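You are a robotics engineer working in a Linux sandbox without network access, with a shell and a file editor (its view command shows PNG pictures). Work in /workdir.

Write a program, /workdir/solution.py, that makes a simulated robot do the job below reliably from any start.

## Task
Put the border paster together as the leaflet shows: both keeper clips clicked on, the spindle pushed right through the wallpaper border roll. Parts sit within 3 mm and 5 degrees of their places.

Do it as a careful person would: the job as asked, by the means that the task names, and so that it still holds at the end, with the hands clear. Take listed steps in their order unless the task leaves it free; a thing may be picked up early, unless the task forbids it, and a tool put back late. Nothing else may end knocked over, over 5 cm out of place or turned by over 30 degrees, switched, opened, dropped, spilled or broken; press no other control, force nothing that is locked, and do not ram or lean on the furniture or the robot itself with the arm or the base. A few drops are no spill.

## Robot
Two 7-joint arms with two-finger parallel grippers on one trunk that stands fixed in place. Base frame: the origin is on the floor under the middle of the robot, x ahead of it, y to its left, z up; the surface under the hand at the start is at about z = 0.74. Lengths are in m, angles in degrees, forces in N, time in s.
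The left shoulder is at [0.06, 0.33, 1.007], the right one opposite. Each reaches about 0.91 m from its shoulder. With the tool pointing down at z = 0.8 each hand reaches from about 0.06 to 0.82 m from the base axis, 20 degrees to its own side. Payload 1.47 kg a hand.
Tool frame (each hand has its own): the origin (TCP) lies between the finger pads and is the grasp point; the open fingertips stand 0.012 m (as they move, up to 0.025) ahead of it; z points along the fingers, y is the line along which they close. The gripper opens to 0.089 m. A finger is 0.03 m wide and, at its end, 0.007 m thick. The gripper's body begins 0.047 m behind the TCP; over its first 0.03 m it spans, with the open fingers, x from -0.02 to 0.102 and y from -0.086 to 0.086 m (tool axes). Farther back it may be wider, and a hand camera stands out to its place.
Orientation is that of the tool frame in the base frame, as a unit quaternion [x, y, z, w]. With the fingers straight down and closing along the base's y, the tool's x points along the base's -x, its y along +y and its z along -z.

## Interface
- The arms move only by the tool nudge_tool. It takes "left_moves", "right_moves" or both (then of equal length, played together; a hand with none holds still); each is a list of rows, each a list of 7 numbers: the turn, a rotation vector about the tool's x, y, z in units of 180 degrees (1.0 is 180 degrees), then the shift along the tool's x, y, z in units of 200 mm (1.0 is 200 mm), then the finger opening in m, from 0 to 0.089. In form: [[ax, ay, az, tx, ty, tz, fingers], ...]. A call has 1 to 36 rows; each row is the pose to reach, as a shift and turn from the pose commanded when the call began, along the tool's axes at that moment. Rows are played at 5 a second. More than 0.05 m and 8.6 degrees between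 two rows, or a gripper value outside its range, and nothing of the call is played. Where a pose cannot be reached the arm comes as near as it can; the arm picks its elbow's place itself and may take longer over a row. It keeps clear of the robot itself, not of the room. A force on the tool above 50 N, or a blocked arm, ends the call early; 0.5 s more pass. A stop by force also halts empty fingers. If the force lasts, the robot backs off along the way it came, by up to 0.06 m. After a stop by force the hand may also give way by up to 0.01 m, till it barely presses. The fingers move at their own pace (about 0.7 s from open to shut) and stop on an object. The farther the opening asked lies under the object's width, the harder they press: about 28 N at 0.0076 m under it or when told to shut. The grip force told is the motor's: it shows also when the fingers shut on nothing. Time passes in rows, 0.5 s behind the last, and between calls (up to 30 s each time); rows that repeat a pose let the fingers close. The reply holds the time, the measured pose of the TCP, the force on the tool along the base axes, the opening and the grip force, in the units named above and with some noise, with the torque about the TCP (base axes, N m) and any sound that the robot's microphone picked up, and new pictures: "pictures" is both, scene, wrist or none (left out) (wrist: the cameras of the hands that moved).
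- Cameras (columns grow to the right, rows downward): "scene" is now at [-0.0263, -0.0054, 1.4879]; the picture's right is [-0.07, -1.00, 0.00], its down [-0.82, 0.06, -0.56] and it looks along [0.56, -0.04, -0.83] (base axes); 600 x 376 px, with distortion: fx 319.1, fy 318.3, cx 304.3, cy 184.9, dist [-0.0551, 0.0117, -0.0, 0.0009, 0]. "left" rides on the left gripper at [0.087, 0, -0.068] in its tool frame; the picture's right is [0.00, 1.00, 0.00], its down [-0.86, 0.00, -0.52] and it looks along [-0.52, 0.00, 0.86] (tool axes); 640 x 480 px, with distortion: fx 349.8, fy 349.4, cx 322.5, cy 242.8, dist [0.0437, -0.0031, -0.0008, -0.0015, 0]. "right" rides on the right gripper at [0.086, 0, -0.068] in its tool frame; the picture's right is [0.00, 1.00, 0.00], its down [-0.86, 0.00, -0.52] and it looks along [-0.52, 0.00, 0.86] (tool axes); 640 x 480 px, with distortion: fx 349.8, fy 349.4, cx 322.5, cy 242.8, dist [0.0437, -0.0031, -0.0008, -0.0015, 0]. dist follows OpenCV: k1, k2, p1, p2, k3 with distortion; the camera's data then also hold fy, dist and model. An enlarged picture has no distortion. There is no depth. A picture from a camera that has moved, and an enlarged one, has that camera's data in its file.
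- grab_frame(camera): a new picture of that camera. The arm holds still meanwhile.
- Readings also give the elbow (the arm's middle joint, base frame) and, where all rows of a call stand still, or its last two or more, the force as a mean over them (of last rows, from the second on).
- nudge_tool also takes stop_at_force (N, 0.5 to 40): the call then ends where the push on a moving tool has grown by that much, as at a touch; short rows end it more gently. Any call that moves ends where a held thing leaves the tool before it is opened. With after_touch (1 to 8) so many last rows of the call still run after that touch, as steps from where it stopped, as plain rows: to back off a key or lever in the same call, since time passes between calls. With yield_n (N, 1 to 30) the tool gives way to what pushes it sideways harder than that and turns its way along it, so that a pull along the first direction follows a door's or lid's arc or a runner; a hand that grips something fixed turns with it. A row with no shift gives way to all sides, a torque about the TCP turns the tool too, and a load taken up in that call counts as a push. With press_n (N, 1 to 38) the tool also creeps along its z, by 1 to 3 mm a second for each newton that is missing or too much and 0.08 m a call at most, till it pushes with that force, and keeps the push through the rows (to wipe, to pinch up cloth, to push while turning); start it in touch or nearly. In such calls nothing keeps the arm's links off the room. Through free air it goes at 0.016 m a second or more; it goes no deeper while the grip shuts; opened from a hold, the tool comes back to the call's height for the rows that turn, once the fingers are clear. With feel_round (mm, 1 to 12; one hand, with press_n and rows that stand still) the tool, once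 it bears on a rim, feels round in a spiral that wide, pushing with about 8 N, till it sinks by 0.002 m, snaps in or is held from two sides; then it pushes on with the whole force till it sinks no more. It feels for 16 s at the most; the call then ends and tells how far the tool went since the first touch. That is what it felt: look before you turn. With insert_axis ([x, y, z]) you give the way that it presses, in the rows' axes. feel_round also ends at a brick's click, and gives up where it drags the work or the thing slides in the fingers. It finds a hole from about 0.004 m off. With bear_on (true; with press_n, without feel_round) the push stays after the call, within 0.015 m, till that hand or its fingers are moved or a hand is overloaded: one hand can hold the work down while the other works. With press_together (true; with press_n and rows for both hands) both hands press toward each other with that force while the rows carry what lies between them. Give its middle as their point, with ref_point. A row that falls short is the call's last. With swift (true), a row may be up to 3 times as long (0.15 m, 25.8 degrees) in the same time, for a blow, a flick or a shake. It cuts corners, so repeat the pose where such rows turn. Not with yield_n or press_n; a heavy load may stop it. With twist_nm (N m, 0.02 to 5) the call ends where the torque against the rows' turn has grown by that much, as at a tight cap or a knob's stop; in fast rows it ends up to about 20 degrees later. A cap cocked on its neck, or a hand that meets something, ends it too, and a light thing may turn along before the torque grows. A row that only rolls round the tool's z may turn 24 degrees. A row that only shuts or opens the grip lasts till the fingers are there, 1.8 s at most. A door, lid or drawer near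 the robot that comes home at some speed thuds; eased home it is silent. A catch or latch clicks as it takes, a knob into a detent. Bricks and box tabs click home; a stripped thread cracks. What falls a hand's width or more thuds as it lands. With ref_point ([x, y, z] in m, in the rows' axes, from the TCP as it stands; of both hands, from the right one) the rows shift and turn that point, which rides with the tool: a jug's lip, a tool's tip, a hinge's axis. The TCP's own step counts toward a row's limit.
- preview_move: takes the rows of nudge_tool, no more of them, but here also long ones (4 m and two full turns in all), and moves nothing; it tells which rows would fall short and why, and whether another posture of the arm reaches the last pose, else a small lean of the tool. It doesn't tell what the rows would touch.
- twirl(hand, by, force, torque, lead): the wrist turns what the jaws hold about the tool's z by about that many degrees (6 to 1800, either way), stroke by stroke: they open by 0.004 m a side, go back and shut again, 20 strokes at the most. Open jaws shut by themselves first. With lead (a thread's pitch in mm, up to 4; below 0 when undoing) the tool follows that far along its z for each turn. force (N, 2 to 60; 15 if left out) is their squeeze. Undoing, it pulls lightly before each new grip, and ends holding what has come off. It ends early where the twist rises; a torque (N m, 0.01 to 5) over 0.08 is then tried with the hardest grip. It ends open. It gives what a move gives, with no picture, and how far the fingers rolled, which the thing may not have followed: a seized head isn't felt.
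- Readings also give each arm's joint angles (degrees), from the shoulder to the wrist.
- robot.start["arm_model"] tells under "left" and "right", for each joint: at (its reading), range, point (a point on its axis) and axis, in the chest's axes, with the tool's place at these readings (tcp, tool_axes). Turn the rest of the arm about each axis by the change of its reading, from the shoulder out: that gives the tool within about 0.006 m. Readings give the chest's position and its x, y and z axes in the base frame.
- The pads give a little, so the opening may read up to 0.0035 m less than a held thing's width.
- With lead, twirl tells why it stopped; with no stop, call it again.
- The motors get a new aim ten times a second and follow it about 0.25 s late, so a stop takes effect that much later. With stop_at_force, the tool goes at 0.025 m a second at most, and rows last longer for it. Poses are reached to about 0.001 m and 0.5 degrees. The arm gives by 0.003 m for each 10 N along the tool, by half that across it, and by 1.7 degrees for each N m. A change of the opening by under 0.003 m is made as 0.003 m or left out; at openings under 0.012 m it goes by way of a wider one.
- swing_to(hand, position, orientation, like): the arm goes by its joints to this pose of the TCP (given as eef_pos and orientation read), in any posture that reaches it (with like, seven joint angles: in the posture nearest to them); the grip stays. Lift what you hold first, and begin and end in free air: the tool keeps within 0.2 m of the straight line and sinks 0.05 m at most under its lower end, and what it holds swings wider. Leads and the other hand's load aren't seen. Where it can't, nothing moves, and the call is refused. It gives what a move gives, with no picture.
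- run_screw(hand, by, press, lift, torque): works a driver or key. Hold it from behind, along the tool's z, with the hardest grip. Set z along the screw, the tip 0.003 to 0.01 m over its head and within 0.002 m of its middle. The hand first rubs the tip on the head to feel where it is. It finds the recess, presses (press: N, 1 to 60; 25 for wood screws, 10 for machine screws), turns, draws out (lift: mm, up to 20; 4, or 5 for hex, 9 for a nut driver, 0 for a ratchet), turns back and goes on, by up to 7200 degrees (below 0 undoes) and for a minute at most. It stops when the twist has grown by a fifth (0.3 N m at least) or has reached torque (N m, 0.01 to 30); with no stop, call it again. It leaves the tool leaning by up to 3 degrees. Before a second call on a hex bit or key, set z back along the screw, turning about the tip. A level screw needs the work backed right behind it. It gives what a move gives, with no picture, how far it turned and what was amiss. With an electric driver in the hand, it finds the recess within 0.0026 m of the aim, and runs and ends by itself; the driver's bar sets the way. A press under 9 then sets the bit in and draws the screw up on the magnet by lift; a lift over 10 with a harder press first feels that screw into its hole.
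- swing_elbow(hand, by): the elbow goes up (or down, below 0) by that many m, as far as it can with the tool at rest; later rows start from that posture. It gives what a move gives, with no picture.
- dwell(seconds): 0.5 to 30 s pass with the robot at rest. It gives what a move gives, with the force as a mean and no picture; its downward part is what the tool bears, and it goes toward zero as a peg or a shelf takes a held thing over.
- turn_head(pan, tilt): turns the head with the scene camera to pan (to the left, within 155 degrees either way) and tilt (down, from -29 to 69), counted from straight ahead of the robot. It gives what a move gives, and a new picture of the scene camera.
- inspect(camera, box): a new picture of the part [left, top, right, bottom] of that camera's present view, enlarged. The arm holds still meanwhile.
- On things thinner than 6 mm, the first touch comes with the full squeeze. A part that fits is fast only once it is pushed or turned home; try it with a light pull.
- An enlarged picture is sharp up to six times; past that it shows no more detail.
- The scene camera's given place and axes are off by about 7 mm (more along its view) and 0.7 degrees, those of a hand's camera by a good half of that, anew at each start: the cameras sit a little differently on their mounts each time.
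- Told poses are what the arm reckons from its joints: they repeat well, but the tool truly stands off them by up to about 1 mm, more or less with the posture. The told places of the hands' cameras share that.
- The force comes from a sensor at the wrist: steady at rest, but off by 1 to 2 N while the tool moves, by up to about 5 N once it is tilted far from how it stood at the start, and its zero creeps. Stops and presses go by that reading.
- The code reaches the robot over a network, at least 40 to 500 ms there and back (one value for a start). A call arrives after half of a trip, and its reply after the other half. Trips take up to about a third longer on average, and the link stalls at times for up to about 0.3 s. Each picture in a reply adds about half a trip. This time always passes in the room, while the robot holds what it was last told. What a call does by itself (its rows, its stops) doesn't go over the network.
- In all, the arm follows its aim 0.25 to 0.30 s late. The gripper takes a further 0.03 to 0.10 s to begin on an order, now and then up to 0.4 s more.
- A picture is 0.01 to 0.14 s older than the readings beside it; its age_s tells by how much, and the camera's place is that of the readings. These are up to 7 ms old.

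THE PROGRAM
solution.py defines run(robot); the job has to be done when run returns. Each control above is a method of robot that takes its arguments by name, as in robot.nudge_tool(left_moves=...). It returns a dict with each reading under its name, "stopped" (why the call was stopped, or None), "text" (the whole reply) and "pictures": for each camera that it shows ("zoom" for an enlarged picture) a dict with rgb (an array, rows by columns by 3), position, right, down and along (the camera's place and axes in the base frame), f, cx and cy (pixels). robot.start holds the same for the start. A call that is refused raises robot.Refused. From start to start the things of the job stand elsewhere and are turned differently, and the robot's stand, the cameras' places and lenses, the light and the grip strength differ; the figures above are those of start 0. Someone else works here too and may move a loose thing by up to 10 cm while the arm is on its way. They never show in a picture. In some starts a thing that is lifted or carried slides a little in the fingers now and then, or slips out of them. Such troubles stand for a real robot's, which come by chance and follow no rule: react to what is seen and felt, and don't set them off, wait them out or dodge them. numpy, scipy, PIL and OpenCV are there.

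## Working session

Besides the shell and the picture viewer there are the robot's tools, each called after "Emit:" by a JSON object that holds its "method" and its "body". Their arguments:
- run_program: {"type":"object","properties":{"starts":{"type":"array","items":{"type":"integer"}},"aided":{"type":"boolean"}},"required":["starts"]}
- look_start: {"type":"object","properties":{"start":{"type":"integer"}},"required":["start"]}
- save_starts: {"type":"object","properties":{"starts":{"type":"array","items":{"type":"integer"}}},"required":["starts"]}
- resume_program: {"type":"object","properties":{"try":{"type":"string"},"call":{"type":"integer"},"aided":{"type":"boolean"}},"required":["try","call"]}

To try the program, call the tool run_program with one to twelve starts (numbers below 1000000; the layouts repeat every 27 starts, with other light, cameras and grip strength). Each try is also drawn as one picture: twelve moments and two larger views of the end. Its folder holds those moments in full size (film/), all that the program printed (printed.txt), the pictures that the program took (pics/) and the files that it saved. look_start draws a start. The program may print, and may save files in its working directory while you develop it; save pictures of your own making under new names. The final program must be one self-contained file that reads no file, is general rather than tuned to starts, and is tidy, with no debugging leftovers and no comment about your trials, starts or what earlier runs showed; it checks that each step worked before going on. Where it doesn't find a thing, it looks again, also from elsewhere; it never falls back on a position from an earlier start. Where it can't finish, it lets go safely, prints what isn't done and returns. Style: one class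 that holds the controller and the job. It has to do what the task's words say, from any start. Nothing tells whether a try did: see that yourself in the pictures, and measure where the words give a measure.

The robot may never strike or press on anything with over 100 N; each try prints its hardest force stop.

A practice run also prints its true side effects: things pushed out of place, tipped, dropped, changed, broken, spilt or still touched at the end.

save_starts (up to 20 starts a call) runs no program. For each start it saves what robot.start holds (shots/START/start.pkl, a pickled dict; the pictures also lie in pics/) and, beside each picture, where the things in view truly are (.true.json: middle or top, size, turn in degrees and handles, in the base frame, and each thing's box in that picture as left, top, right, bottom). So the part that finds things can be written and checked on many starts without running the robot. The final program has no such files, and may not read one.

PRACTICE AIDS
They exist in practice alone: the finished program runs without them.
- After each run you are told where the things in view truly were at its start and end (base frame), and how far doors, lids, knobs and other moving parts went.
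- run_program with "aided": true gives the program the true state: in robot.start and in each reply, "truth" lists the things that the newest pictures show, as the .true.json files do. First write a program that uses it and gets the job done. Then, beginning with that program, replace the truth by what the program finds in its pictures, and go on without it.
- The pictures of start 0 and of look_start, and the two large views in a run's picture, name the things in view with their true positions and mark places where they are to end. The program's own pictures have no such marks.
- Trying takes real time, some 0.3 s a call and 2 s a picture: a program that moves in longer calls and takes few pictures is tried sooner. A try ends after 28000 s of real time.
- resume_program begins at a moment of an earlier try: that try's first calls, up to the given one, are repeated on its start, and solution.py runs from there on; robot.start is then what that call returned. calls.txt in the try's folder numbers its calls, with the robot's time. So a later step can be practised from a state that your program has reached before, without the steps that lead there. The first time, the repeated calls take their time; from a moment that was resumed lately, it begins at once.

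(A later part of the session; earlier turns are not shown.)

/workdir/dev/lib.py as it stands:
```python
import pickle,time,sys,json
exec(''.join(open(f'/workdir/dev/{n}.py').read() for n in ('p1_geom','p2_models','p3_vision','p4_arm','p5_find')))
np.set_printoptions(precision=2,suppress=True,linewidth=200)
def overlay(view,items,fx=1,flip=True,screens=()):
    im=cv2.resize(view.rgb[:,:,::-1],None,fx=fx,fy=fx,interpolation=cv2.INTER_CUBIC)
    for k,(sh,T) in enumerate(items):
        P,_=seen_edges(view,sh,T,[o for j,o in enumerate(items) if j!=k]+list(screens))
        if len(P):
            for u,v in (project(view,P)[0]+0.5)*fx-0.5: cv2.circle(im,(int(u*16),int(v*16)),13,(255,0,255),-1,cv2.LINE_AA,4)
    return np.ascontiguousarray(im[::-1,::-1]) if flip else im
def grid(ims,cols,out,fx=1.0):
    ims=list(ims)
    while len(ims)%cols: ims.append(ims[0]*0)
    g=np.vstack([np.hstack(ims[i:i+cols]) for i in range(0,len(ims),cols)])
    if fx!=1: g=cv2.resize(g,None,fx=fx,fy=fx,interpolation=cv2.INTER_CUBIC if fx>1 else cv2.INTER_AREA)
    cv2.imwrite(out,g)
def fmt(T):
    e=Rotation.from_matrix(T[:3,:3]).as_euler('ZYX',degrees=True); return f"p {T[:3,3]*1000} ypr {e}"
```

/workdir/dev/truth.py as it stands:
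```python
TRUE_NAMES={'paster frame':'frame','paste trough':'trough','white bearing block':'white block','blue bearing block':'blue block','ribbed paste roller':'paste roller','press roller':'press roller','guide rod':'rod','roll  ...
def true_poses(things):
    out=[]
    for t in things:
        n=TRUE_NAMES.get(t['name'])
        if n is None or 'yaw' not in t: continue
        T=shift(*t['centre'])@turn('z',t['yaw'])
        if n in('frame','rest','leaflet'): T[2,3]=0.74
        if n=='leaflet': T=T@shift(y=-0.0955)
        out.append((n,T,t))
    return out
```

```bash
cd /workdir; ls; ls dev; wc -l dev/p*.py dev/hooks.py dev/truth.py dev/lib.py; cat dev/build.sh; cat dev/p1_geom.py
```

```text
__pycache__
dev
pics
runs
shots
solution.py
start0
tmp
ba.py
ba2.py
build.sh
dims.py
hooks.py
lib.py
lst.py
mini.py
mont.py
p1_geom.py
p2_models.py
p3_vision.py
p4_arm.py
p5_find.py
p6_job.py
rect.py
show.py
surv.py
t1.py
t10.py
t11.py
t12.py
t2.py
t3.py
t4.py
t5.py
t6.py
t7.py
t8.py
t9.py
truth.py
x1.py
  171 dev/p1_geom.py
  133 dev/p2_models.py
  165 dev/p3_vision.py
  210 dev/p4_arm.py
  192 dev/p5_find.py
  476 dev/p6_job.py
   79 dev/hooks.py
   11 dev/truth.py
   18 dev/lib.py
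 1455 total
#!/bin/bash
# build.sh [dev [extra]]
cd /workdir/dev
cat p1_geom.py p2_models.py p3_vision.py p4_arm.py p5_find.py p6_job.py > ../solution.py
if [ "$1" = dev ]; then cat truth.py hooks.py >> ../solution.py; [ -n "$2" ] && cat "$2" >> ../solution.py; fi
python3 -m py_compile ../solution.py && wc -l ../solution.py
"""Assembles the border paster as its leaflet shows.

Every part is a small solid model. Parts are found by colour and measured by
fitting the model's edges to pictures of the hand cameras. Just above its place
a carried part and the frame are measured in the same picture, and the part is
then lowered under force watch.

Poses are 4x4 matrices in metres; the models are written down in millimetres.
"""
import itertools
from types import SimpleNamespace

import cv2
import numpy as np
from scipy.optimize import least_squares
from scipy.spatial import ConvexHull
from scipy.spatial.transform import Rotation

MM = 0.001
DEG = np.pi / 180
HANDS = ("left", "right")


# ---------------------------------------------------------------- poses

def shift(x=0.0, y=0.0, z=0.0):
    pose = np.eye(4)
    pose[:3, 3] = x, y, z
    return pose


def twist(vector):
    """The pose of a rotation vector followed by a shift (six numbers)."""
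    pose = shift(*vector[3:])
    pose[:3, :3] = cv2.Rodrigues(np.array(vector[:3], float))[0]
    return pose


def untwist(pose):
    return np.r_[Rotation.from_matrix(pose[:3, :3]).as_rotvec(), pose[:3, 3]]


def turn(axis, degrees):
    return twist(np.eye(6)["xyz".index(axis)] * degrees * DEG)


def inverse(pose):
    return np.linalg.inv(pose)


def apply(pose, points):
    return np.asarray(points) @ pose[:3, :3].T + pose[:3, 3]


def unit(vectors):
    return vectors / (np.linalg.norm(vectors, axis=-1, keepdims=True) + 1e-12)


def heading(vector):
    return np.arctan2(vector[1], vector[0]) / DEG


def angle(first, second):
    return np.arccos(np.clip(unit(first) @ unit(second), -1, 1)) / DEG


def at(pose, point):
    """The pose's axes, set at another point."""
    moved = pose.copy()
    moved[:3, 3] = point
    return moved


# ---------------------------------------------------------------- solid models

def box(xs, ys, zs):
    return np.array(list(itertools.product(xs, ys, zs)), float)


def bar(xs, profile):
    """A convex (y, z) profile drawn out along x."""
    return np.array([(x, y, z) for x in xs for y, z in profile], float)


def mirrored(solids, axis, middle=0.0):
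    copies = [solid.copy() for solid in solids]
    for solid in copies:
        solid[:, axis] = 2 * middle - solid[:, axis]
    return solids + copies


def lathe(profile, rings=(), pose=np.eye(4)):
    """A turned piece: (x, radius) steps, and (x, radius) rings that show as edges."""
    return SimpleNamespace(profile=np.array(profile) * MM, rings=np.array(rings).reshape(-1, 2) * MM, pose=pose)


def both_ends(half):
    return [(-x, r) for x, r in half[::-1]] + list(half)


def circle(x, radius, count):
    phase = np.arange(count) * 2 * np.pi / count
    return np.c_[np.full(count, x), radius * np.cos(phase), radius * np.sin(phase)]


def along(start, end, step):
    count = max(1, int(np.linalg.norm(end - start) / step))
    return start + np.outer((np.arange(count) + 0.5) / count, end - start)


def depth_in(shape, points):
    """How far each point lies inside the model (below zero: outside)."""
    heights = points @ shape.planes[:, :3].T + shape.planes[:, 3]
    return -np.maximum.reduceat(heights, shape.firsts, axis=1).min(axis=1)


def sharp_edges(hull, step):
    """Yields points on the hull's edges with their direction and the two faces' normals."""
    for face, neighbours in enumerate(hull.neighbors):
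        for other in neighbours[neighbours > face]:
            first, second = hull.equations[face, :3], hull.equations[other, :3]
            if first @ second < 0.94:
                start, end = hull.points[np.intersect1d(hull.simplices[face], hull.simplices[other])]
                for point in along(start, end, step):
                    yield point, unit(end - start), first, second


def skin_points(hull, step):
    points = []
    for a, b, c in hull.points[hull.simplices]:
        count = int(max(np.linalg.norm(b - a), np.linalg.norm(c - a), np.linalg.norm(c - b)) / step) + 1
        u, v = np.mgrid[:count + 1, :count + 1].reshape(2, -1) / count
        points.append((a + np.outer(u, b - a) + np.outer(v, c - a))[u + v <= 1.0001])
    return np.vstack(points)


def model(blocks=(), lathes=(), step=2.0):
    """A union of convex blocks and turned pieces, with what sight and planning need of it."""
    step *= MM
    hulls = [ConvexHull(block * MM) for block in blocks]
    edges = [edge for hull in hulls for edge in sharp_edges(hull, step)]
    for piece in lathes:
        for (x0, r0), (x1, r1) in zip(piece.profile, piece.profile[1:]):
            if x1 > x0:
                hulls.append(ConvexHull(apply(piece.pose, np.vstack([circle(x0, r0, 16), circle(x1, r1, 16)]))))
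    planes = [np.unique(hull.equations.round(7), axis=0) for hull in hulls]
    shape = SimpleNamespace(solids=[hull.points for hull in hulls], planes=np.vstack(planes), lathes=lathes, step=step,
                            firsts=np.cumsum([0] + [len(rows) for rows in planes[:-1]]))
    points, ways = [], []
    if edges:
        point, way, first, second = map(np.array, zip(*edges))
        free = np.ones(len(point), bool)
        for a, b in ((first, second), (second, first)):
            on_face = unit(a * np.sum(a * b, axis=1, keepdims=True) - b)
            free &= depth_in(shape, point + (0.1 * a + 0.2 * on_face) * MM) < 0
        points.append(point[free])
        ways.append(way[free])
    for piece in lathes:
        for x, radius in piece.rings:
            ring = circle(x, radius, max(12, int(2 * np.pi * radius / step)))
            points.append(apply(piece.pose, ring))
            ways.append(unit(np.cross([1, 0, 0], ring)) @ piece.pose[:3, :3].T)
    shape.edge_points, shape.edge_ways = np.vstack(points), np.vstack(ways)
    skin = np.vstack([skin_points(hull, 2 * MM if step < 4 * MM else step) for hull in hulls])
    shape.skin = skin[np.unique((skin / (3 * MM)).round(), axis=0, return_index=True)[1]]
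    shape.corners = np.vstack(shape.solids)
    shape.bounds = np.array([[shape.corners.min(axis=0), shape.corners.max(axis=0)]])
    shape.radius = np.linalg.norm(shape.corners, axis=1).max()
    return shape
```

```bash
cd /workdir; cat dev/p2_models.py
```

```text
# The frame's axes: x across to the spindle knob's side, y to the back, z up from the table.
WALL_X, TOWER_Y, WIPER_Y, ROD_Y, ROLL_Y = 78.0, -34.9, -82.8, 16.2, 68.0
FLOOR_Z, SLOT_Z, POST_Z, WIPER_Z, ROD_Z, HOLE_Z = 7.0, 35.1, 93.1, 45.1, 55.5, 45.0
REST_NOTCHES = (-95.0, -25.0, 35.0, 95.0)
REST_AXLE_Z = 32.0


def upright(xs, front, back, foot, top, bevel_front=0.0, bevel_back=0.0):
    return bar(xs, [(front, foot), (back, foot), (back, top - bevel_back), (back - bevel_back, top),
                    (front + bevel_front, top), (front, top - bevel_front)])


def frame_model():
    xs, low, high, end = (72.05, 83.9), 65.2, 71.1, 104.8
    side = [upright(xs, -end, WIPER_Y - 3, 0, low, 0, 1.5),
            upright(xs, WIPER_Y - 3, WIPER_Y + 3, 0, WIPER_Z),
            upright(xs, WIPER_Y + 3, TOWER_Y - 27.9, 0, low, 1.5),
            upright(xs, TOWER_Y - 27.9, TOWER_Y - 12.55, 0, POST_Z, 0, 1.5),
            upright(xs, TOWER_Y - 12.55, TOWER_Y + 12.55, 0, SLOT_Z),
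            upright(xs, TOWER_Y + 12.55, TOWER_Y + 27.9, 0, POST_Z, 1.5),
            upright(xs, TOWER_Y + 27.9, ROD_Y - 4.5, 0, high, 0, 1.2),
            upright(xs, ROD_Y - 4.5, ROD_Y + 4.5, 0, ROD_Z),
            upright(xs, ROD_Y + 4.5, end, 0, high, 1.2),
            box((36.1, 47.9), (ROLL_Y - 28, ROLL_Y + 28), (FLOOR_Z, 17.3)),
            upright((ROLL_Y - 12, ROLL_Y + 12), 54.5, 58.4, FLOOR_Z, 33, 3)[:, [1, 0, 2]],
            upright((TOWER_Y - 12, TOWER_Y + 12), 66, 71.1, FLOOR_Z, 14.1, 2.7)[:, [1, 0, 2]]]
    side += mirrored([upright((36.1, 47.9), ROLL_Y + 28, ROLL_Y + 32.8, FLOOR_Z, 45.4, 2.8)], 1, ROLL_Y)
    side += mirrored([upright((30, 59.9), TOWER_Y + 28.6, TOWER_Y + 33.7, FLOOR_Z, 14.1, 2.6)], 1, TOWER_Y)
    pins = [lathe([(0, 2.5), (8.7, 2.5), (9.9, 1.5)], [(9.9, 1.5)], shift(x * MM, y * MM, POST_Z * MM) @ turn("y", -90))
            for x in (-WALL_X, WALL_X) for y in (TOWER_Y - 20.5, TOWER_Y + 20.5)]
    mouths = lathe([], [(xs[1], 6.5), (-xs[0], 6.5)], shift(0, ROLL_Y * MM, HOLE_Z * MM))
    return model(mirrored(side, 0) + [box((-xs[0], xs[0]), (-end, end), (0, FLOOR_Z))], pins + [mouths], 3.0)


def block_model(height):
    top, foot, seat = height / 2 - 0.2, 0.2 - height / 2, height / 2 - 13.7
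    half = [upright((-6.5, 6.5), 4.45, 11.9, foot, top, 1.3)]
    half += mirrored([upright((6.5, 9.35), 4.45, 15.85, foot, top, 1.3)], 0)
    return model(mirrored(half, 1) + [box((-9.35, 9.35), (-4.45, 4.45), (foot, seat))], step=1.0)


def trough_model():
    zs = (-16.4, 16.4)
    long_wall = np.array([(side * x, y, z) for side in (-1, 1) for x, y in ((65.2, 25.2), (62.7, 27.7)) for z in zs])
    return model(mirrored([long_wall], 1) + mirrored([box((62.6, 65.2), (-25.2, 25.2), zs)], 0)
                 + [box((-62.6, 62.6), (-25.2, 25.2), (zs[0], -14))])


def roller_model(radius):
    half = [(60, radius), (60, 9.5), (68, 5), (68, 3.9), (90.3, 3.9), (91, 3.3)]
    return model(lathes=[lathe(both_ends(half), both_ends([(60, radius), (68, 5), (91, 3.3)]))])


def rest_model():
    ends = [-114.8] + [y + side for y in REST_NOTCHES for side in (-4.6, 4.6)] + [114.8]
    rail = [box((73, 82.9), ys, (0, 27.8 if index % 2 else 35.7)) for index, ys in enumerate(zip(ends, ends[1:]))]
    return model(mirrored(rail, 0) + mirrored([box((-73, 73), (55.2, 74.9), (0, 5.8))], 1), step=3.0)


def clip_model():
    holes = [lathe([], [(x, 3.0) for x in (-5.8, 5.8)], shift(y=y * MM) @ turn("y", -90)) for y in (-20.5, 20.5)]
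    return model([box((-8.92, 8.92), (-27.85, 27.85), (-5.8, 5.8))], holes, 1.0)


def wiper_model():
    blade = [(-7, -9.8), (7, -9.8), (7, 1.8), (1, 9.8), (-1, 9.8), (-7, 1.8)]
    return model([bar((-70.5, 70.5), blade)] + mirrored([box((70.5, 88.7), (-2.4, 2.4), (-9.8, 1.8))], 0))


def turned_model(profile, rings, pose=np.eye(4)):
    return model(lathes=[lathe(profile, rings, pose)])


def pinch(axis, width, depth, x=0.0, y=0.0, z=0.0):
    """A way to hold a thing: the axis to close along, and how far the fingertips go past a point of it."""
    return SimpleNamespace(axis="xyz".index(axis), width=width * MM, depth=depth * MM, point=np.array([x, y, z]) * MM)


def kind(shape, colour, count=1, pinches=(), slide=0.0, lead=0.0, axle_heights=(), two_way=True):
    """A sort of thing. Those with axle heights are round about x; two-way ones may be turned end for end.

    slide is how far a grip may lie off its point, lead how far above its place a part first meets the frame.
    """
    return SimpleNamespace(shape=shape, colour=colour, count=count, pinches=pinches, slide=slide * MM,
                           lead=lead * MM, axle_heights=np.array(axle_heights) * MM, round=bool(axle_heights),
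                           twins=[turn("z", 0), turn("z", 180)][:1 + two_way])


def make_kinds():
    rod = both_ends([(68.5, 6.9), (71, 4.5), (71, 3.9), (88.3, 3.9), (89, 3.3)])
    spindle = [(-101, 1.5), (-96, 3.9), (79, 3.9), (79, 11), (100, 11), (101, 10)]
    roll_rings = both_ends([(41, 26.5), (46, 26.5), (53, 26.5), (53, 8)])
    kinds = {
        "leaflet": kind(model([apply(turn("x", -30), box((-212, 212), (0, 3), (0, 305)))], step=6.0),
                        "printed", two_way=False),
        "frame": kind(frame_model(), "green", two_way=False,
                      pinches=[pinch("x", 11.9, 8, x, 60, 64) for x in (-WALL_X, WALL_X)]),
        "rest": kind(rest_model(), "wood", two_way=False),
        "trough": kind(trough_model(), "yellow", 1, [pinch("y", 55.4, 4), pinch("z", 32.8, 4)], 30, 8),
        "paste roller": kind(roller_model(21.8), "pale", 1, [pinch("y", 43.6, 6)], 20, 14,
                             (21.8, REST_AXLE_Z)),
        "roll": kind(turned_model([(-53, 26.5), (53, 26.5)], roll_rings), "printed", 1,
                     [pinch("y", 53, 8)], 10, 8, (26.5,)),
        "press roller": kind(roller_model(12), "dark", 1, [pinch("y", 24, 8)], 20, 14, (12, REST_AXLE_Z)),
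        "wiper": kind(wiper_model(), "red", 1, [pinch("y", 14, 3, z=-4), pinch("z", 19.6, 4)], 30, 20),
        "pot": kind(turned_model([(-15, 20), (15, 20)], [(-15, 20), (15, 20)], turn("y", -90)), "yellow"),
        "spindle": kind(turned_model(spindle, [(-101, 1.5), (79, 11), (101, 10)]), "grey", 1,
                        [pinch("y", 22, 6, x=96.5), pinch("y", 7.8, 4, x=10)], 0, 0, (7, REST_AXLE_Z), False),
        "rod": kind(turned_model(rod, both_ends([(71, 4.5), (89, 3.3)])), "grey", 1, [pinch("y", 13.8, 4.5)],
                    40, 16, (9, REST_AXLE_Z)),
        "clip": kind(clip_model(), "orange", 2, [pinch("x", 17.8, 3.5), pinch("z", 11.6, 5)], 8, 10),
        "blue block": kind(block_model(33.5), "blue", 2,
                           [pinch("x", 18.7, 1), pinch("y", 31.7, 4), pinch("z", 33.1, 4)], 0, 35),
        "white block": kind(block_model(24), "pale", 2,
                            [pinch("x", 18.7, 4), pinch("y", 31.7, 4), pinch("z", 23.6, 4)], 0, 59)}
    for name, sort in kinds.items():
        sort.name = name
    return kinds


def make_steps():
    """The leaflet's steps: each part's name and its place in the frame."""
    def single(name, y, z, x=0.0):
        return [(name, shift(x * MM, y * MM, z * MM))]

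    def pair(name, z):
        return single(name, TOWER_Y, z, -WALL_X) + single(name, TOWER_Y, z, WALL_X)

    return (single("trough", TOWER_Y, FLOOR_Z + 16.5) + pair("white block", SLOT_Z + 12)
            + single("paste roller", TOWER_Y, SLOT_Z + 14) + pair("blue block", SLOT_Z + 40.7)
            + single("press roller", TOWER_Y, SLOT_Z + 47.7) + pair("clip", POST_Z + 5.9)
            + single("wiper", WIPER_Y, WIPER_Z + 10) + single("rod", ROD_Y, ROD_Z + 4)
            + single("roll", ROLL_Y, 43.8) + single("spindle", ROLL_Y, HOLE_Z, 5))
```

```bash
cd /workdir; cat dev/p3_vision.py dev/p4_arm.py
```

```text
# ---------------------------------------------------------------- pictures

def make_view(picture, pose):
    """A picture without distortion, and the pose of its camera."""
    lens = np.array([[picture["f"], 0, picture["cx"]], [0, picture.get("fy", picture["f"]), picture["cy"]], [0, 0, 1]])
    rgb = np.ascontiguousarray(picture["rgb"])
    source = cv2.initUndistortRectifyMap(lens, np.array(picture.get("dist", [0] * 5), float), None, lens,
                                         rgb.shape[1::-1], cv2.CV_32FC2)[0]
    valid = np.all((source > 3) & (source < np.array(rgb.shape[1::-1]) - 4), axis=2)
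    rgb = cv2.remap(rgb, source, None, cv2.INTER_CUBIC, borderMode=cv2.BORDER_REPLICATE)
    return SimpleNamespace(rgb=rgb, valid=valid, lens=lens, pose=pose, screens=[], layers={}, doubt=12)


def told_pose(picture):
    pose = shift(*picture["position"])
    pose[:3, :3] = Rotation.from_matrix(np.array([picture[key] for key in ("right", "down", "along")]).T).as_matrix()
    return pose


def project(view, points):
    """Pixels and depths of points."""
    local = (np.atleast_2d(points) - view.pose[:3, 3]) @ view.pose[:3, :3]
    depth = np.maximum(local[:, 2], 5 * MM)
    return local[:, :2] / depth[:, None] * view.lens.diagonal()[:2] + view.lens[:2, 2], depth


def rays(view, pixels):
    flat = (np.atleast_2d(pixels) - view.lens[:2, 2]) / view.lens.diagonal()[:2]
    return unit(np.c_[flat, np.ones(len(flat))]) @ view.pose[:3, :3].T


def on_level(view, pixels, height):
    ray = rays(view, pixels)
    return view.pose[:3, 3] + ray * (height - view.pose[2, 3]) / np.minimum(ray[:, 2:], -0.05)


def in_picture(view, points):
    column, row = np.clip(project(view, points)[0], 0, np.array(view.valid.shape[::-1]) - 1).round().astype(int).T
    return view.valid[row, column]


def hidden(eye, points, shape, pose, margin=-0.15 * MM):
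    """Which of the points the model hides from the eye."""
    local = inverse(pose)
    points, eye = apply(local, points), apply(local, eye)
    sight = unit(eye - points)
    near = np.linalg.norm(np.cross(sight, points), axis=1) < shape.radius + 5 * MM
    result = np.zeros(len(points), bool)
    if near.any():
        planes = shape.planes.astype(np.float32)
        height = points[near].astype(np.float32) @ planes[:, :3].T + planes[:, 3] - np.float32(margin)
        rate = (eye - points[near]).astype(np.float32) @ planes[:, :3].T
        rate[np.abs(rate) < 1e-9] = 1e-9
        crossing = -height / rate
        enter = np.maximum.reduceat(np.where(rate < 0, crossing, 0), shape.firsts, axis=1)
        leave = np.minimum.reduceat(np.where(rate > 0, crossing, 1), shape.firsts, axis=1)
        result[near] = (np.maximum(enter, 0) < np.minimum(leave, 1)).any(axis=1)
    return result


def seen_edges(view, shape, pose, screens=()):
    """Points on the edges and outlines that the view should show, and their directions."""
    eye = view.pose[:3, 3]
    points, ways = [shape.edge_points], [shape.edge_ways]
    for piece in shape.lathes:
        local = apply(inverse(pose @ piece.pose), eye)
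        for (x0, r0), (x1, r1) in zip(piece.profile, piece.profile[1:]):
            if x1 - x0 < 3 * MM:
                continue
            cosine = (r0 + (r1 - r0) / (x1 - x0) * (local[0] - x0)) / np.hypot(*local[1:])
            for side in (-1, 1) if abs(cosine) < 1 else ():
                phase = np.arctan2(local[2], local[1]) + side * np.arccos(cosine)
                ends = apply(piece.pose, [(x, r * np.cos(phase), r * np.sin(phase)) for x, r in ((x0, r0), (x1, r1))])
                points.append(along(*ends, shape.step))
                ways.append(np.tile(unit(ends[1] - ends[0]), (len(points[-1]), 1)))
    points, ways = apply(pose, np.vstack(points)), np.vstack(ways) @ pose[:3, :3].T
    keep = in_picture(view, points)
    keep &= np.linalg.norm(np.cross(unit(points - eye), ways), axis=1) > 0.2
    keep[keep] = ~hidden(eye, points[keep], shape, pose)
    for other, other_pose in list(screens) + view.screens:
        keep[keep] = ~hidden(eye, points[keep], other, other_pose, 0.3 * MM)
    return points[keep], ways[keep]


def softened(view, blur):
    """The picture as lightness and two colour channels, blurred."""
    if blur not in view.layers:
        lab = cv2.cvtColor(view.rgb.astype(np.float32) / 255, cv2.COLOR_RGB2Lab)
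        view.layers[blur] = cv2.GaussianBlur(lab * np.float32([1, 1.3, 1.3]), (0, 0), blur)
    return view.layers[blur]


def edge_matches(view, points, ways, reach):
    """Looks across each edge for the nearest clear step in the picture."""
    pixels, depth = project(view, points)
    tangent = unit(project(view, points + ways * 0.1 * MM)[0] - pixels)
    normal = tangent[:, ::-1] * [1, -1]
    size = np.median(depth) / view.lens[0, 0]
    span = max(2.5, reach / size)
    stride = 2 ** max(0, int(np.ceil(np.log2(span / 7))))
    offsets = np.arange(-int(span / stride) - 2, int(span / stride) + 3) * stride
    image = softened(view, 0.6 * stride)
    profile = 0
    for aside in (-1.5, 0, 1.5):
        spots = pixels[:, None] + normal[:, None] * offsets[:, None] + tangent[:, None] * aside * stride
        profile = profile + cv2.remap(image, spots.astype(np.float32), None, cv2.INTER_LINEAR,
                                      borderMode=cv2.BORDER_REPLICATE) / 3
    slope = np.linalg.norm(profile[:, 2:] - profile[:, :-2], axis=2)
    before, middle, after = slope[:, :-2], slope[:, 1:-1], slope[:, 2:]
    place = offsets[2:-2] + stride * np.clip(0.5 * (before - after) / np.minimum(before - 2 * middle + after, -1e-6), -1, 1)
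    merit = np.where((middle >= before) & (middle >= after), middle ** 2 / (middle ** 2 + 36), 0)
    best = np.argmax(merit * np.exp(-(place / span) ** 2), axis=1)
    rows = np.arange(len(points))
    found = pixels + normal * place[rows, best, None]
    # The edge found lies in a plane through the eye; a point's miss is its distance from that plane.
    across = unit(np.cross(rays(view, found), rays(view, found + tangent)))
    return SimpleNamespace(points=points, across=across, eye=np.tile(view.pose[:3, 3], (len(points), 1)),
                           weight=merit[rows, best], noise=np.full(len(points), np.hypot(0.12 * MM, 0.35 * size)))


def gather_matches(views, shape, pose, reach, screens=()):
    matches = []
    for view in views:
        points, ways = seen_edges(view, shape, pose, screens)
        if len(points):
            matches.append(edge_matches(view, points, ways, reach))
    if not matches:
        return None
    return SimpleNamespace(**{key: np.concatenate([getattr(match, key) for match in matches])
                              for key in vars(matches[0])})


def fit_edges(views, shape, pose, spread, reach, screens=(), axes=None, start=None):
    """Fits a model's pose to pictures.

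    spread tells how far the pose may be off: turns about and shifts along axes
    (those of the base, at the model, if none are given). The result's share is
    the part of the model's visible edges that the pictures bear out.
    """
    axes = shift(*pose[:3, 3]) if axes is None else axes
    body = inverse(axes) @ pose
    change = np.zeros(6) if start is None else untwist(inverse(axes) @ start @ inverse(body))
    prior = 1 / np.asarray(spread, float) ** 2
    reaches = [reach * 0.6 ** step for step in range(9) if reach * 0.6 ** step > 0.6 * MM] + [0.6 * MM] * 2
    for reach in reaches:
        pose = axes @ twist(change) @ body
        match = gather_matches(views, shape, pose, reach, screens)
        if match is None or len(match.points) < 10:
            return SimpleNamespace(pose=pose, share=0.0, count=0, doubt=np.asarray(spread))
        points = apply(inverse(axes @ twist(change)), match.points)
        across, eye = match.across @ axes[:3, :3], apply(inverse(axes), match.eye)
        for width in (0.8, 0.6, 0.4, 0.3):
            moved = apply(twist(change), points)
            miss = np.sum((moved - eye) * across, axis=1)
            scale = np.maximum(match.noise * 1.5, reach * width)
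            # Neighbouring points err together, so each counts for a fraction only.
            weight = 0.1 * match.weight / (1 + (miss / scale) ** 2) ** 2 / scale ** 2
            slopes = np.c_[np.cross(moved - change[3:], across), across]
            normal = slopes.T @ (slopes * weight[:, None]) + np.diag(prior)
            change = change - np.linalg.solve(normal, slopes.T @ (weight * miss) + prior * change)
    share = np.mean((np.abs(miss) < 2.5 * match.noise) & (match.weight > 0.15))
    return SimpleNamespace(pose=axes @ twist(change) @ body, share=share, count=len(miss),
                           doubt=np.sqrt(np.linalg.inv(normal).diagonal()))




# ---------------------------------------------------------------- the arm and its gripper

WIDE_OPEN = 0.089
DOWN = turn("y", 180)
CAMERA_MOUNT = shift(0.0865, 0, -0.068) @ turn("y", -31.15) @ turn("z", 90)


def tip_reach(opening):
    """How far the fingertips stand ahead of the tool's origin; they swing on 55 mm links."""
    return np.sqrt(0.055 ** 2 - (opening / 2 - 0.009) ** 2) - 0.0303


def finger_model(opening):
    y, tip = opening / 2 / MM, tip_reach(opening) / MM
    outline = ((13.2, tip - 0.85), (14.6, tip - 2.25), (14.6, tip - 38))
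    pad = np.array([(side * x, face, z) for side in (-1, 1) for face in (y, y + 2) for x, z in outline])
    return model(mirrored([pad, box((-14.6, 14.6), (y + 2, y + 7.6), (tip - 39.1, tip)),
                           box((-7.5, 7.5), (y + 7.6, y + 13.3), (tip - 36, tip - 10.4))], 1), step=1.0)


def link_model(opening):
    y, tip = opening / 2 / MM, tip_reach(opening) / MM
    outline = [(y + 2, tip - 37), (y + 18, tip - 37), (y + 44, tip - 64), (y - 2, tip - 64)]
    return model(mirrored([bar((-14, 14), outline)], 1), step=8.0)


def hand_boxes(wide, narrow):
    """Boxes (low and high corner, one side of y) round a hand that moves between two openings, with room to spare."""
    inner, outer = narrow / 2 / MM, wide / 2 / MM
    back, tip = sorted(tip_reach(np.array([wide, narrow])) / MM)
    return np.array([[(-15.8, inner, back - 40), (15.8, outer + 8.2, tip + 1.5)],
                     [(-9, inner, back - 40), (9, outer + 14.5, tip - 9)],
                     [(-17, inner, back - 52), (17, outer + 22, tip - 36)],
                     [(-20, -1, -110), (20, max(outer + 45, 62), tip - 48)],
                     [(-27, -1, -84), (31, 57, -44)],
                     [(-62, -1, -330), (50, 60, -78)],
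                     [(71, -1, -104), (106, 18, -62)],
                     [(27, -1, -140), (100, 14, -80)]]) * MM


def room_in(boxes, points):
    """The least gap between points and boxes that lie on both sides of y."""
    if not len(points):
        return np.inf
    points = np.c_[points[:, 0], np.abs(points[:, 1]), points[:, 2]].T[:, :, None]
    gaps = [np.maximum(boxes[:, 0, axis] - points[axis], points[axis] - boxes[:, 1, axis]) for axis in range(3)]
    return np.maximum(np.maximum(gaps[0], gaps[1]), gaps[2]).min()


def lowest(boxes, pose):
    up = pose[2, :3]
    return pose[2, 3] + (np.minimum(boxes[:, 0] * up, boxes[:, 1] * up)[:, [0, 2]].sum(axis=1)
                         - abs(up[1]) * boxes[:, 1, 1]).min()


def make_arm(description, chest):
    tool = shift(*(chest + description["tcp"]))
    tool[:3, :3] = Rotation.from_matrix(np.array(description["tool_axes"]).T).as_matrix()
    return SimpleNamespace(points=chest + description["point"], axes=unit(np.array(description["axis"])), tool=tool,
                           zero=np.array(description["at"]), limits=np.array(description["range"]))


def arm_chain(arm, joints):
    """The tool's pose at these joint angles, and the joints' points and axes."""
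    pose, points, axes = np.eye(4), [], []
    for point, axis, change in zip(arm.points, arm.axes, (joints - arm.zero) * DEG):
        points.append(apply(pose, point))
        axes.append(pose[:3, :3] @ axis)
        step = twist(np.r_[axis * change, 0, 0, 0])
        pose = pose @ at(step, point - apply(step, point))
    return pose @ arm.tool, np.array(points), np.array(axes)


def solve_joints(arm, pose, joints, fixed=()):
    """Joint angles for a tool pose, found from those given; None if there are none."""
    joints = np.array(joints, float)
    free = [index for index in range(7) if index not in fixed]
    for step in range(25):
        reached, points, axes = arm_chain(arm, joints)
        spin = cv2.Rodrigues(pose[:3, :3] @ reached[:3, :3].T)[0][:, 0]
        miss = np.r_[pose[:3, 3] - reached[:3, 3], 0.3 * spin]
        if np.linalg.norm(miss) < 0.5 * MM:
            return np.r_[joints[:6], (joints[6] + 180) % 360 - 180]
        if step == 0:
            joints[6] += spin @ axes[6] / DEG
        else:
            slopes = np.c_[np.cross(axes, reached[:3, 3] - points), 0.3 * axes][free]
            change = np.linalg.solve(slopes @ slopes.T + 1e-4 * np.eye(len(free)), slopes @ miss) / DEG
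            joints[free] += change * min(1, 25 / np.abs(change).max())
    return None


def leeway(arm, joints):
    """Degrees left to the nearest joint limit or to a stretched elbow."""
    if joints is None:
        return 0.0
    return min((joints - arm.limits[:, 0]).min(), (arm.limits[:, 1] - joints).min(), joints[3] - 20)


def posture(arm, pose, near=None):
    """Joint angles for a tool pose, or None. The elbow stays on top; near the shoulder the wrist folds under."""
    wrist = apply(pose, [0, 0, -0.24]) - arm.points[0]
    if not 0.16 < np.linalg.norm(wrist) < 0.8:
        return None
    bearing = heading(wrist) * arm.axes[0, 2]
    starts = [] if near is None else [(near, ())]
    starts.append(([bearing, 15, 0, 100, 0, 70, 0], (2,)))
    if np.linalg.norm(wrist) < 0.27:
        starts += [([bearing - side * 50, 15, side * 60, 150, side * 145, -28, 0], (4,)) for side in (1, -1)]
    for start, fixed in starts:
        joints = solve_joints(arm, pose, start, fixed)
        if leeway(arm, joints) > 7:
            return joints
    return None


def between(start, end, step):
    """Poses along the straight way from start to end, at most step apart."""
    spin = untwist(end @ inverse(start))[:3]
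    way = end[:3, 3] - start[:3, 3]
    count = int(max(np.linalg.norm(way) / step, np.linalg.norm(spin) / DEG / min(8, step / MM))) + 1
    return [at(twist(np.r_[spin * share, 0, 0, 0]) @ start, start[:3, 3] + way * share)
            for share in np.arange(1, count + 1) / count]


def raised(pose, by):
    return shift(z=by) @ pose


def camera_pose(target, bearing, slope, distance):
    """The tool pose whose camera sees the target from this distance, looking along bearing and down by slope."""
    camera = turn("z", bearing) @ turn("y", slope + 8 - 90 + 31.15) @ DOWN @ CAMERA_MOUNT
    sight = apply(turn("z", bearing) @ turn("y", slope), [distance, 0, 0])
    return at(camera, target - sight) @ inverse(CAMERA_MOUNT)


def gap_between(first, second):
    """The distance between two poses, a degree of turn counting as two millimetres."""
    error = untwist(inverse(first) @ second)
    return np.hypot(np.linalg.norm(error[3:]), np.linalg.norm(error[:3]) / DEG * 2 * MM)


def nearby(tool, cloud):
    """The cloud's points round the hand, in the tool's axes."""
    points = apply(inverse(tool), cloud)
    return points[(np.abs(points[:, 0]) < 0.14) & (np.abs(points[:, 1]) < 0.13) & (points[:, 2] < 0.06)]


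def solve_mount(sightings, frame):
    """The camera's mount and the frame's pose, from views with the frame's pose in each and the fingers."""
    def unpack(values):
        return CAMERA_MOUNT @ twist(values[:6]), shift(*values[6:9]) @ turn("z", values[9] / DEG)

    def misses(values):
        mount, pose = unpack(values)
        errors = [untwist(inverse(view.tool) @ pose @ inverse(mount @ seen)) / ([0.08 * DEG] * 3 + [0.4 * MM] * 3)
                  for view, seen in sightings]
        errors += [untwist(mount @ seen) / ([0.3 * DEG] * 3 + [0.3 * MM] * 3) for seen in fingers]
        return np.concatenate(errors + [values[:6] / ([0.5 * DEG] * 3 + [4 * MM] * 3)])

    fingers = []
    values = np.r_[np.zeros(6), frame[:3, 3], heading(frame[:, 0]) * DEG]
    values = least_squares(misses, values, x_scale=1e-3, loss="soft_l1").x
    for view, _ in sightings:
        camera = unpack(values)[0]
        close = SimpleNamespace(**{**vars(view), "pose": camera, "screens": []})
        fit = fit_edges([close], view.screens[0][0], np.eye(4), [0.1 * DEG] * 3 + [1 * MM] * 3, 1.5 * MM)
        if fit.share > 0.45:
            fingers.append(inverse(camera) @ fit.pose)
    return unpack(least_squares(misses, values, x_scale=1e-3, loss="soft_l1").x)


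# ---------------------------------------------------------------- grips

PICK_GAPS = (0.024, 0.013, 0.007)
PUT_GAPS = (0.008, 0.005)
SPINDLE_RUN = 0.192


def leans(kind, pose):
    """Poses, each with a cost, that are all the same to a thing: a round one may be taken from aside."""
    if not kind.round:
        return [(0.0, pose)]
    level = pose @ turn("x", -np.arctan2(pose[2, 1], pose[2, 2]) / DEG)
    return [(abs(lean) / 10, level @ turn("x", lean)) for lean in (0, 12, -12, 25, -25)]


def grips(kind, pose):
    """Ways to hold a thing that lies so, the best first: cost, pinch, and the thing's pose in the tool's axes."""
    found = []
    for pinch in kind.pinches:
        if abs(pose[2, pinch.axis]) > 0.4:
            continue
        closing, steepest = np.eye(3)[pinch.axis], np.argmax(np.abs(pose[2, :3]))
        inward = -np.sign(pose[2, steepest]) * np.eye(3)[steepest]
        across = np.cross(closing, inward)
        slides = kind.slide * np.array([0, 0.5, -0.5, 1, -1]) if kind.slide else [0]
        shallower = [less for less in (0, 2 * MM, 4 * MM) if not kind.round or pinch.depth - less > 2.4 * MM]
        for side, tilt, less, slide in itertools.product((1, -1), (0, 15, -15, 30, -30, 45, -45, 60), shallower, slides):
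            axes = np.eye(4)
            axes[:3, :3] = np.column_stack([side * across, side * closing, inward])
            corner = 15 * MM * np.sin(tilt * DEG)
            tips = pinch.point + inward * (pinch.depth - less - abs(corner)) + across * (side * corner + slide)
            grip = inverse(at(axes @ turn("y", tilt), tips) @ shift(z=-tip_reach(pinch.width)))
            if room_in(hand_boxes(pinch.width, pinch.width)[3:], apply(grip, kind.shape.skin)) > 0:
                lever = abs(pinch.point @ across + slide) / MM
                found.append((abs(tilt) / 13 + less / MM / 3 + min(lever / 15, 2.5), pinch, grip))
    return sorted(found, key=lambda choice: choice[0])
```

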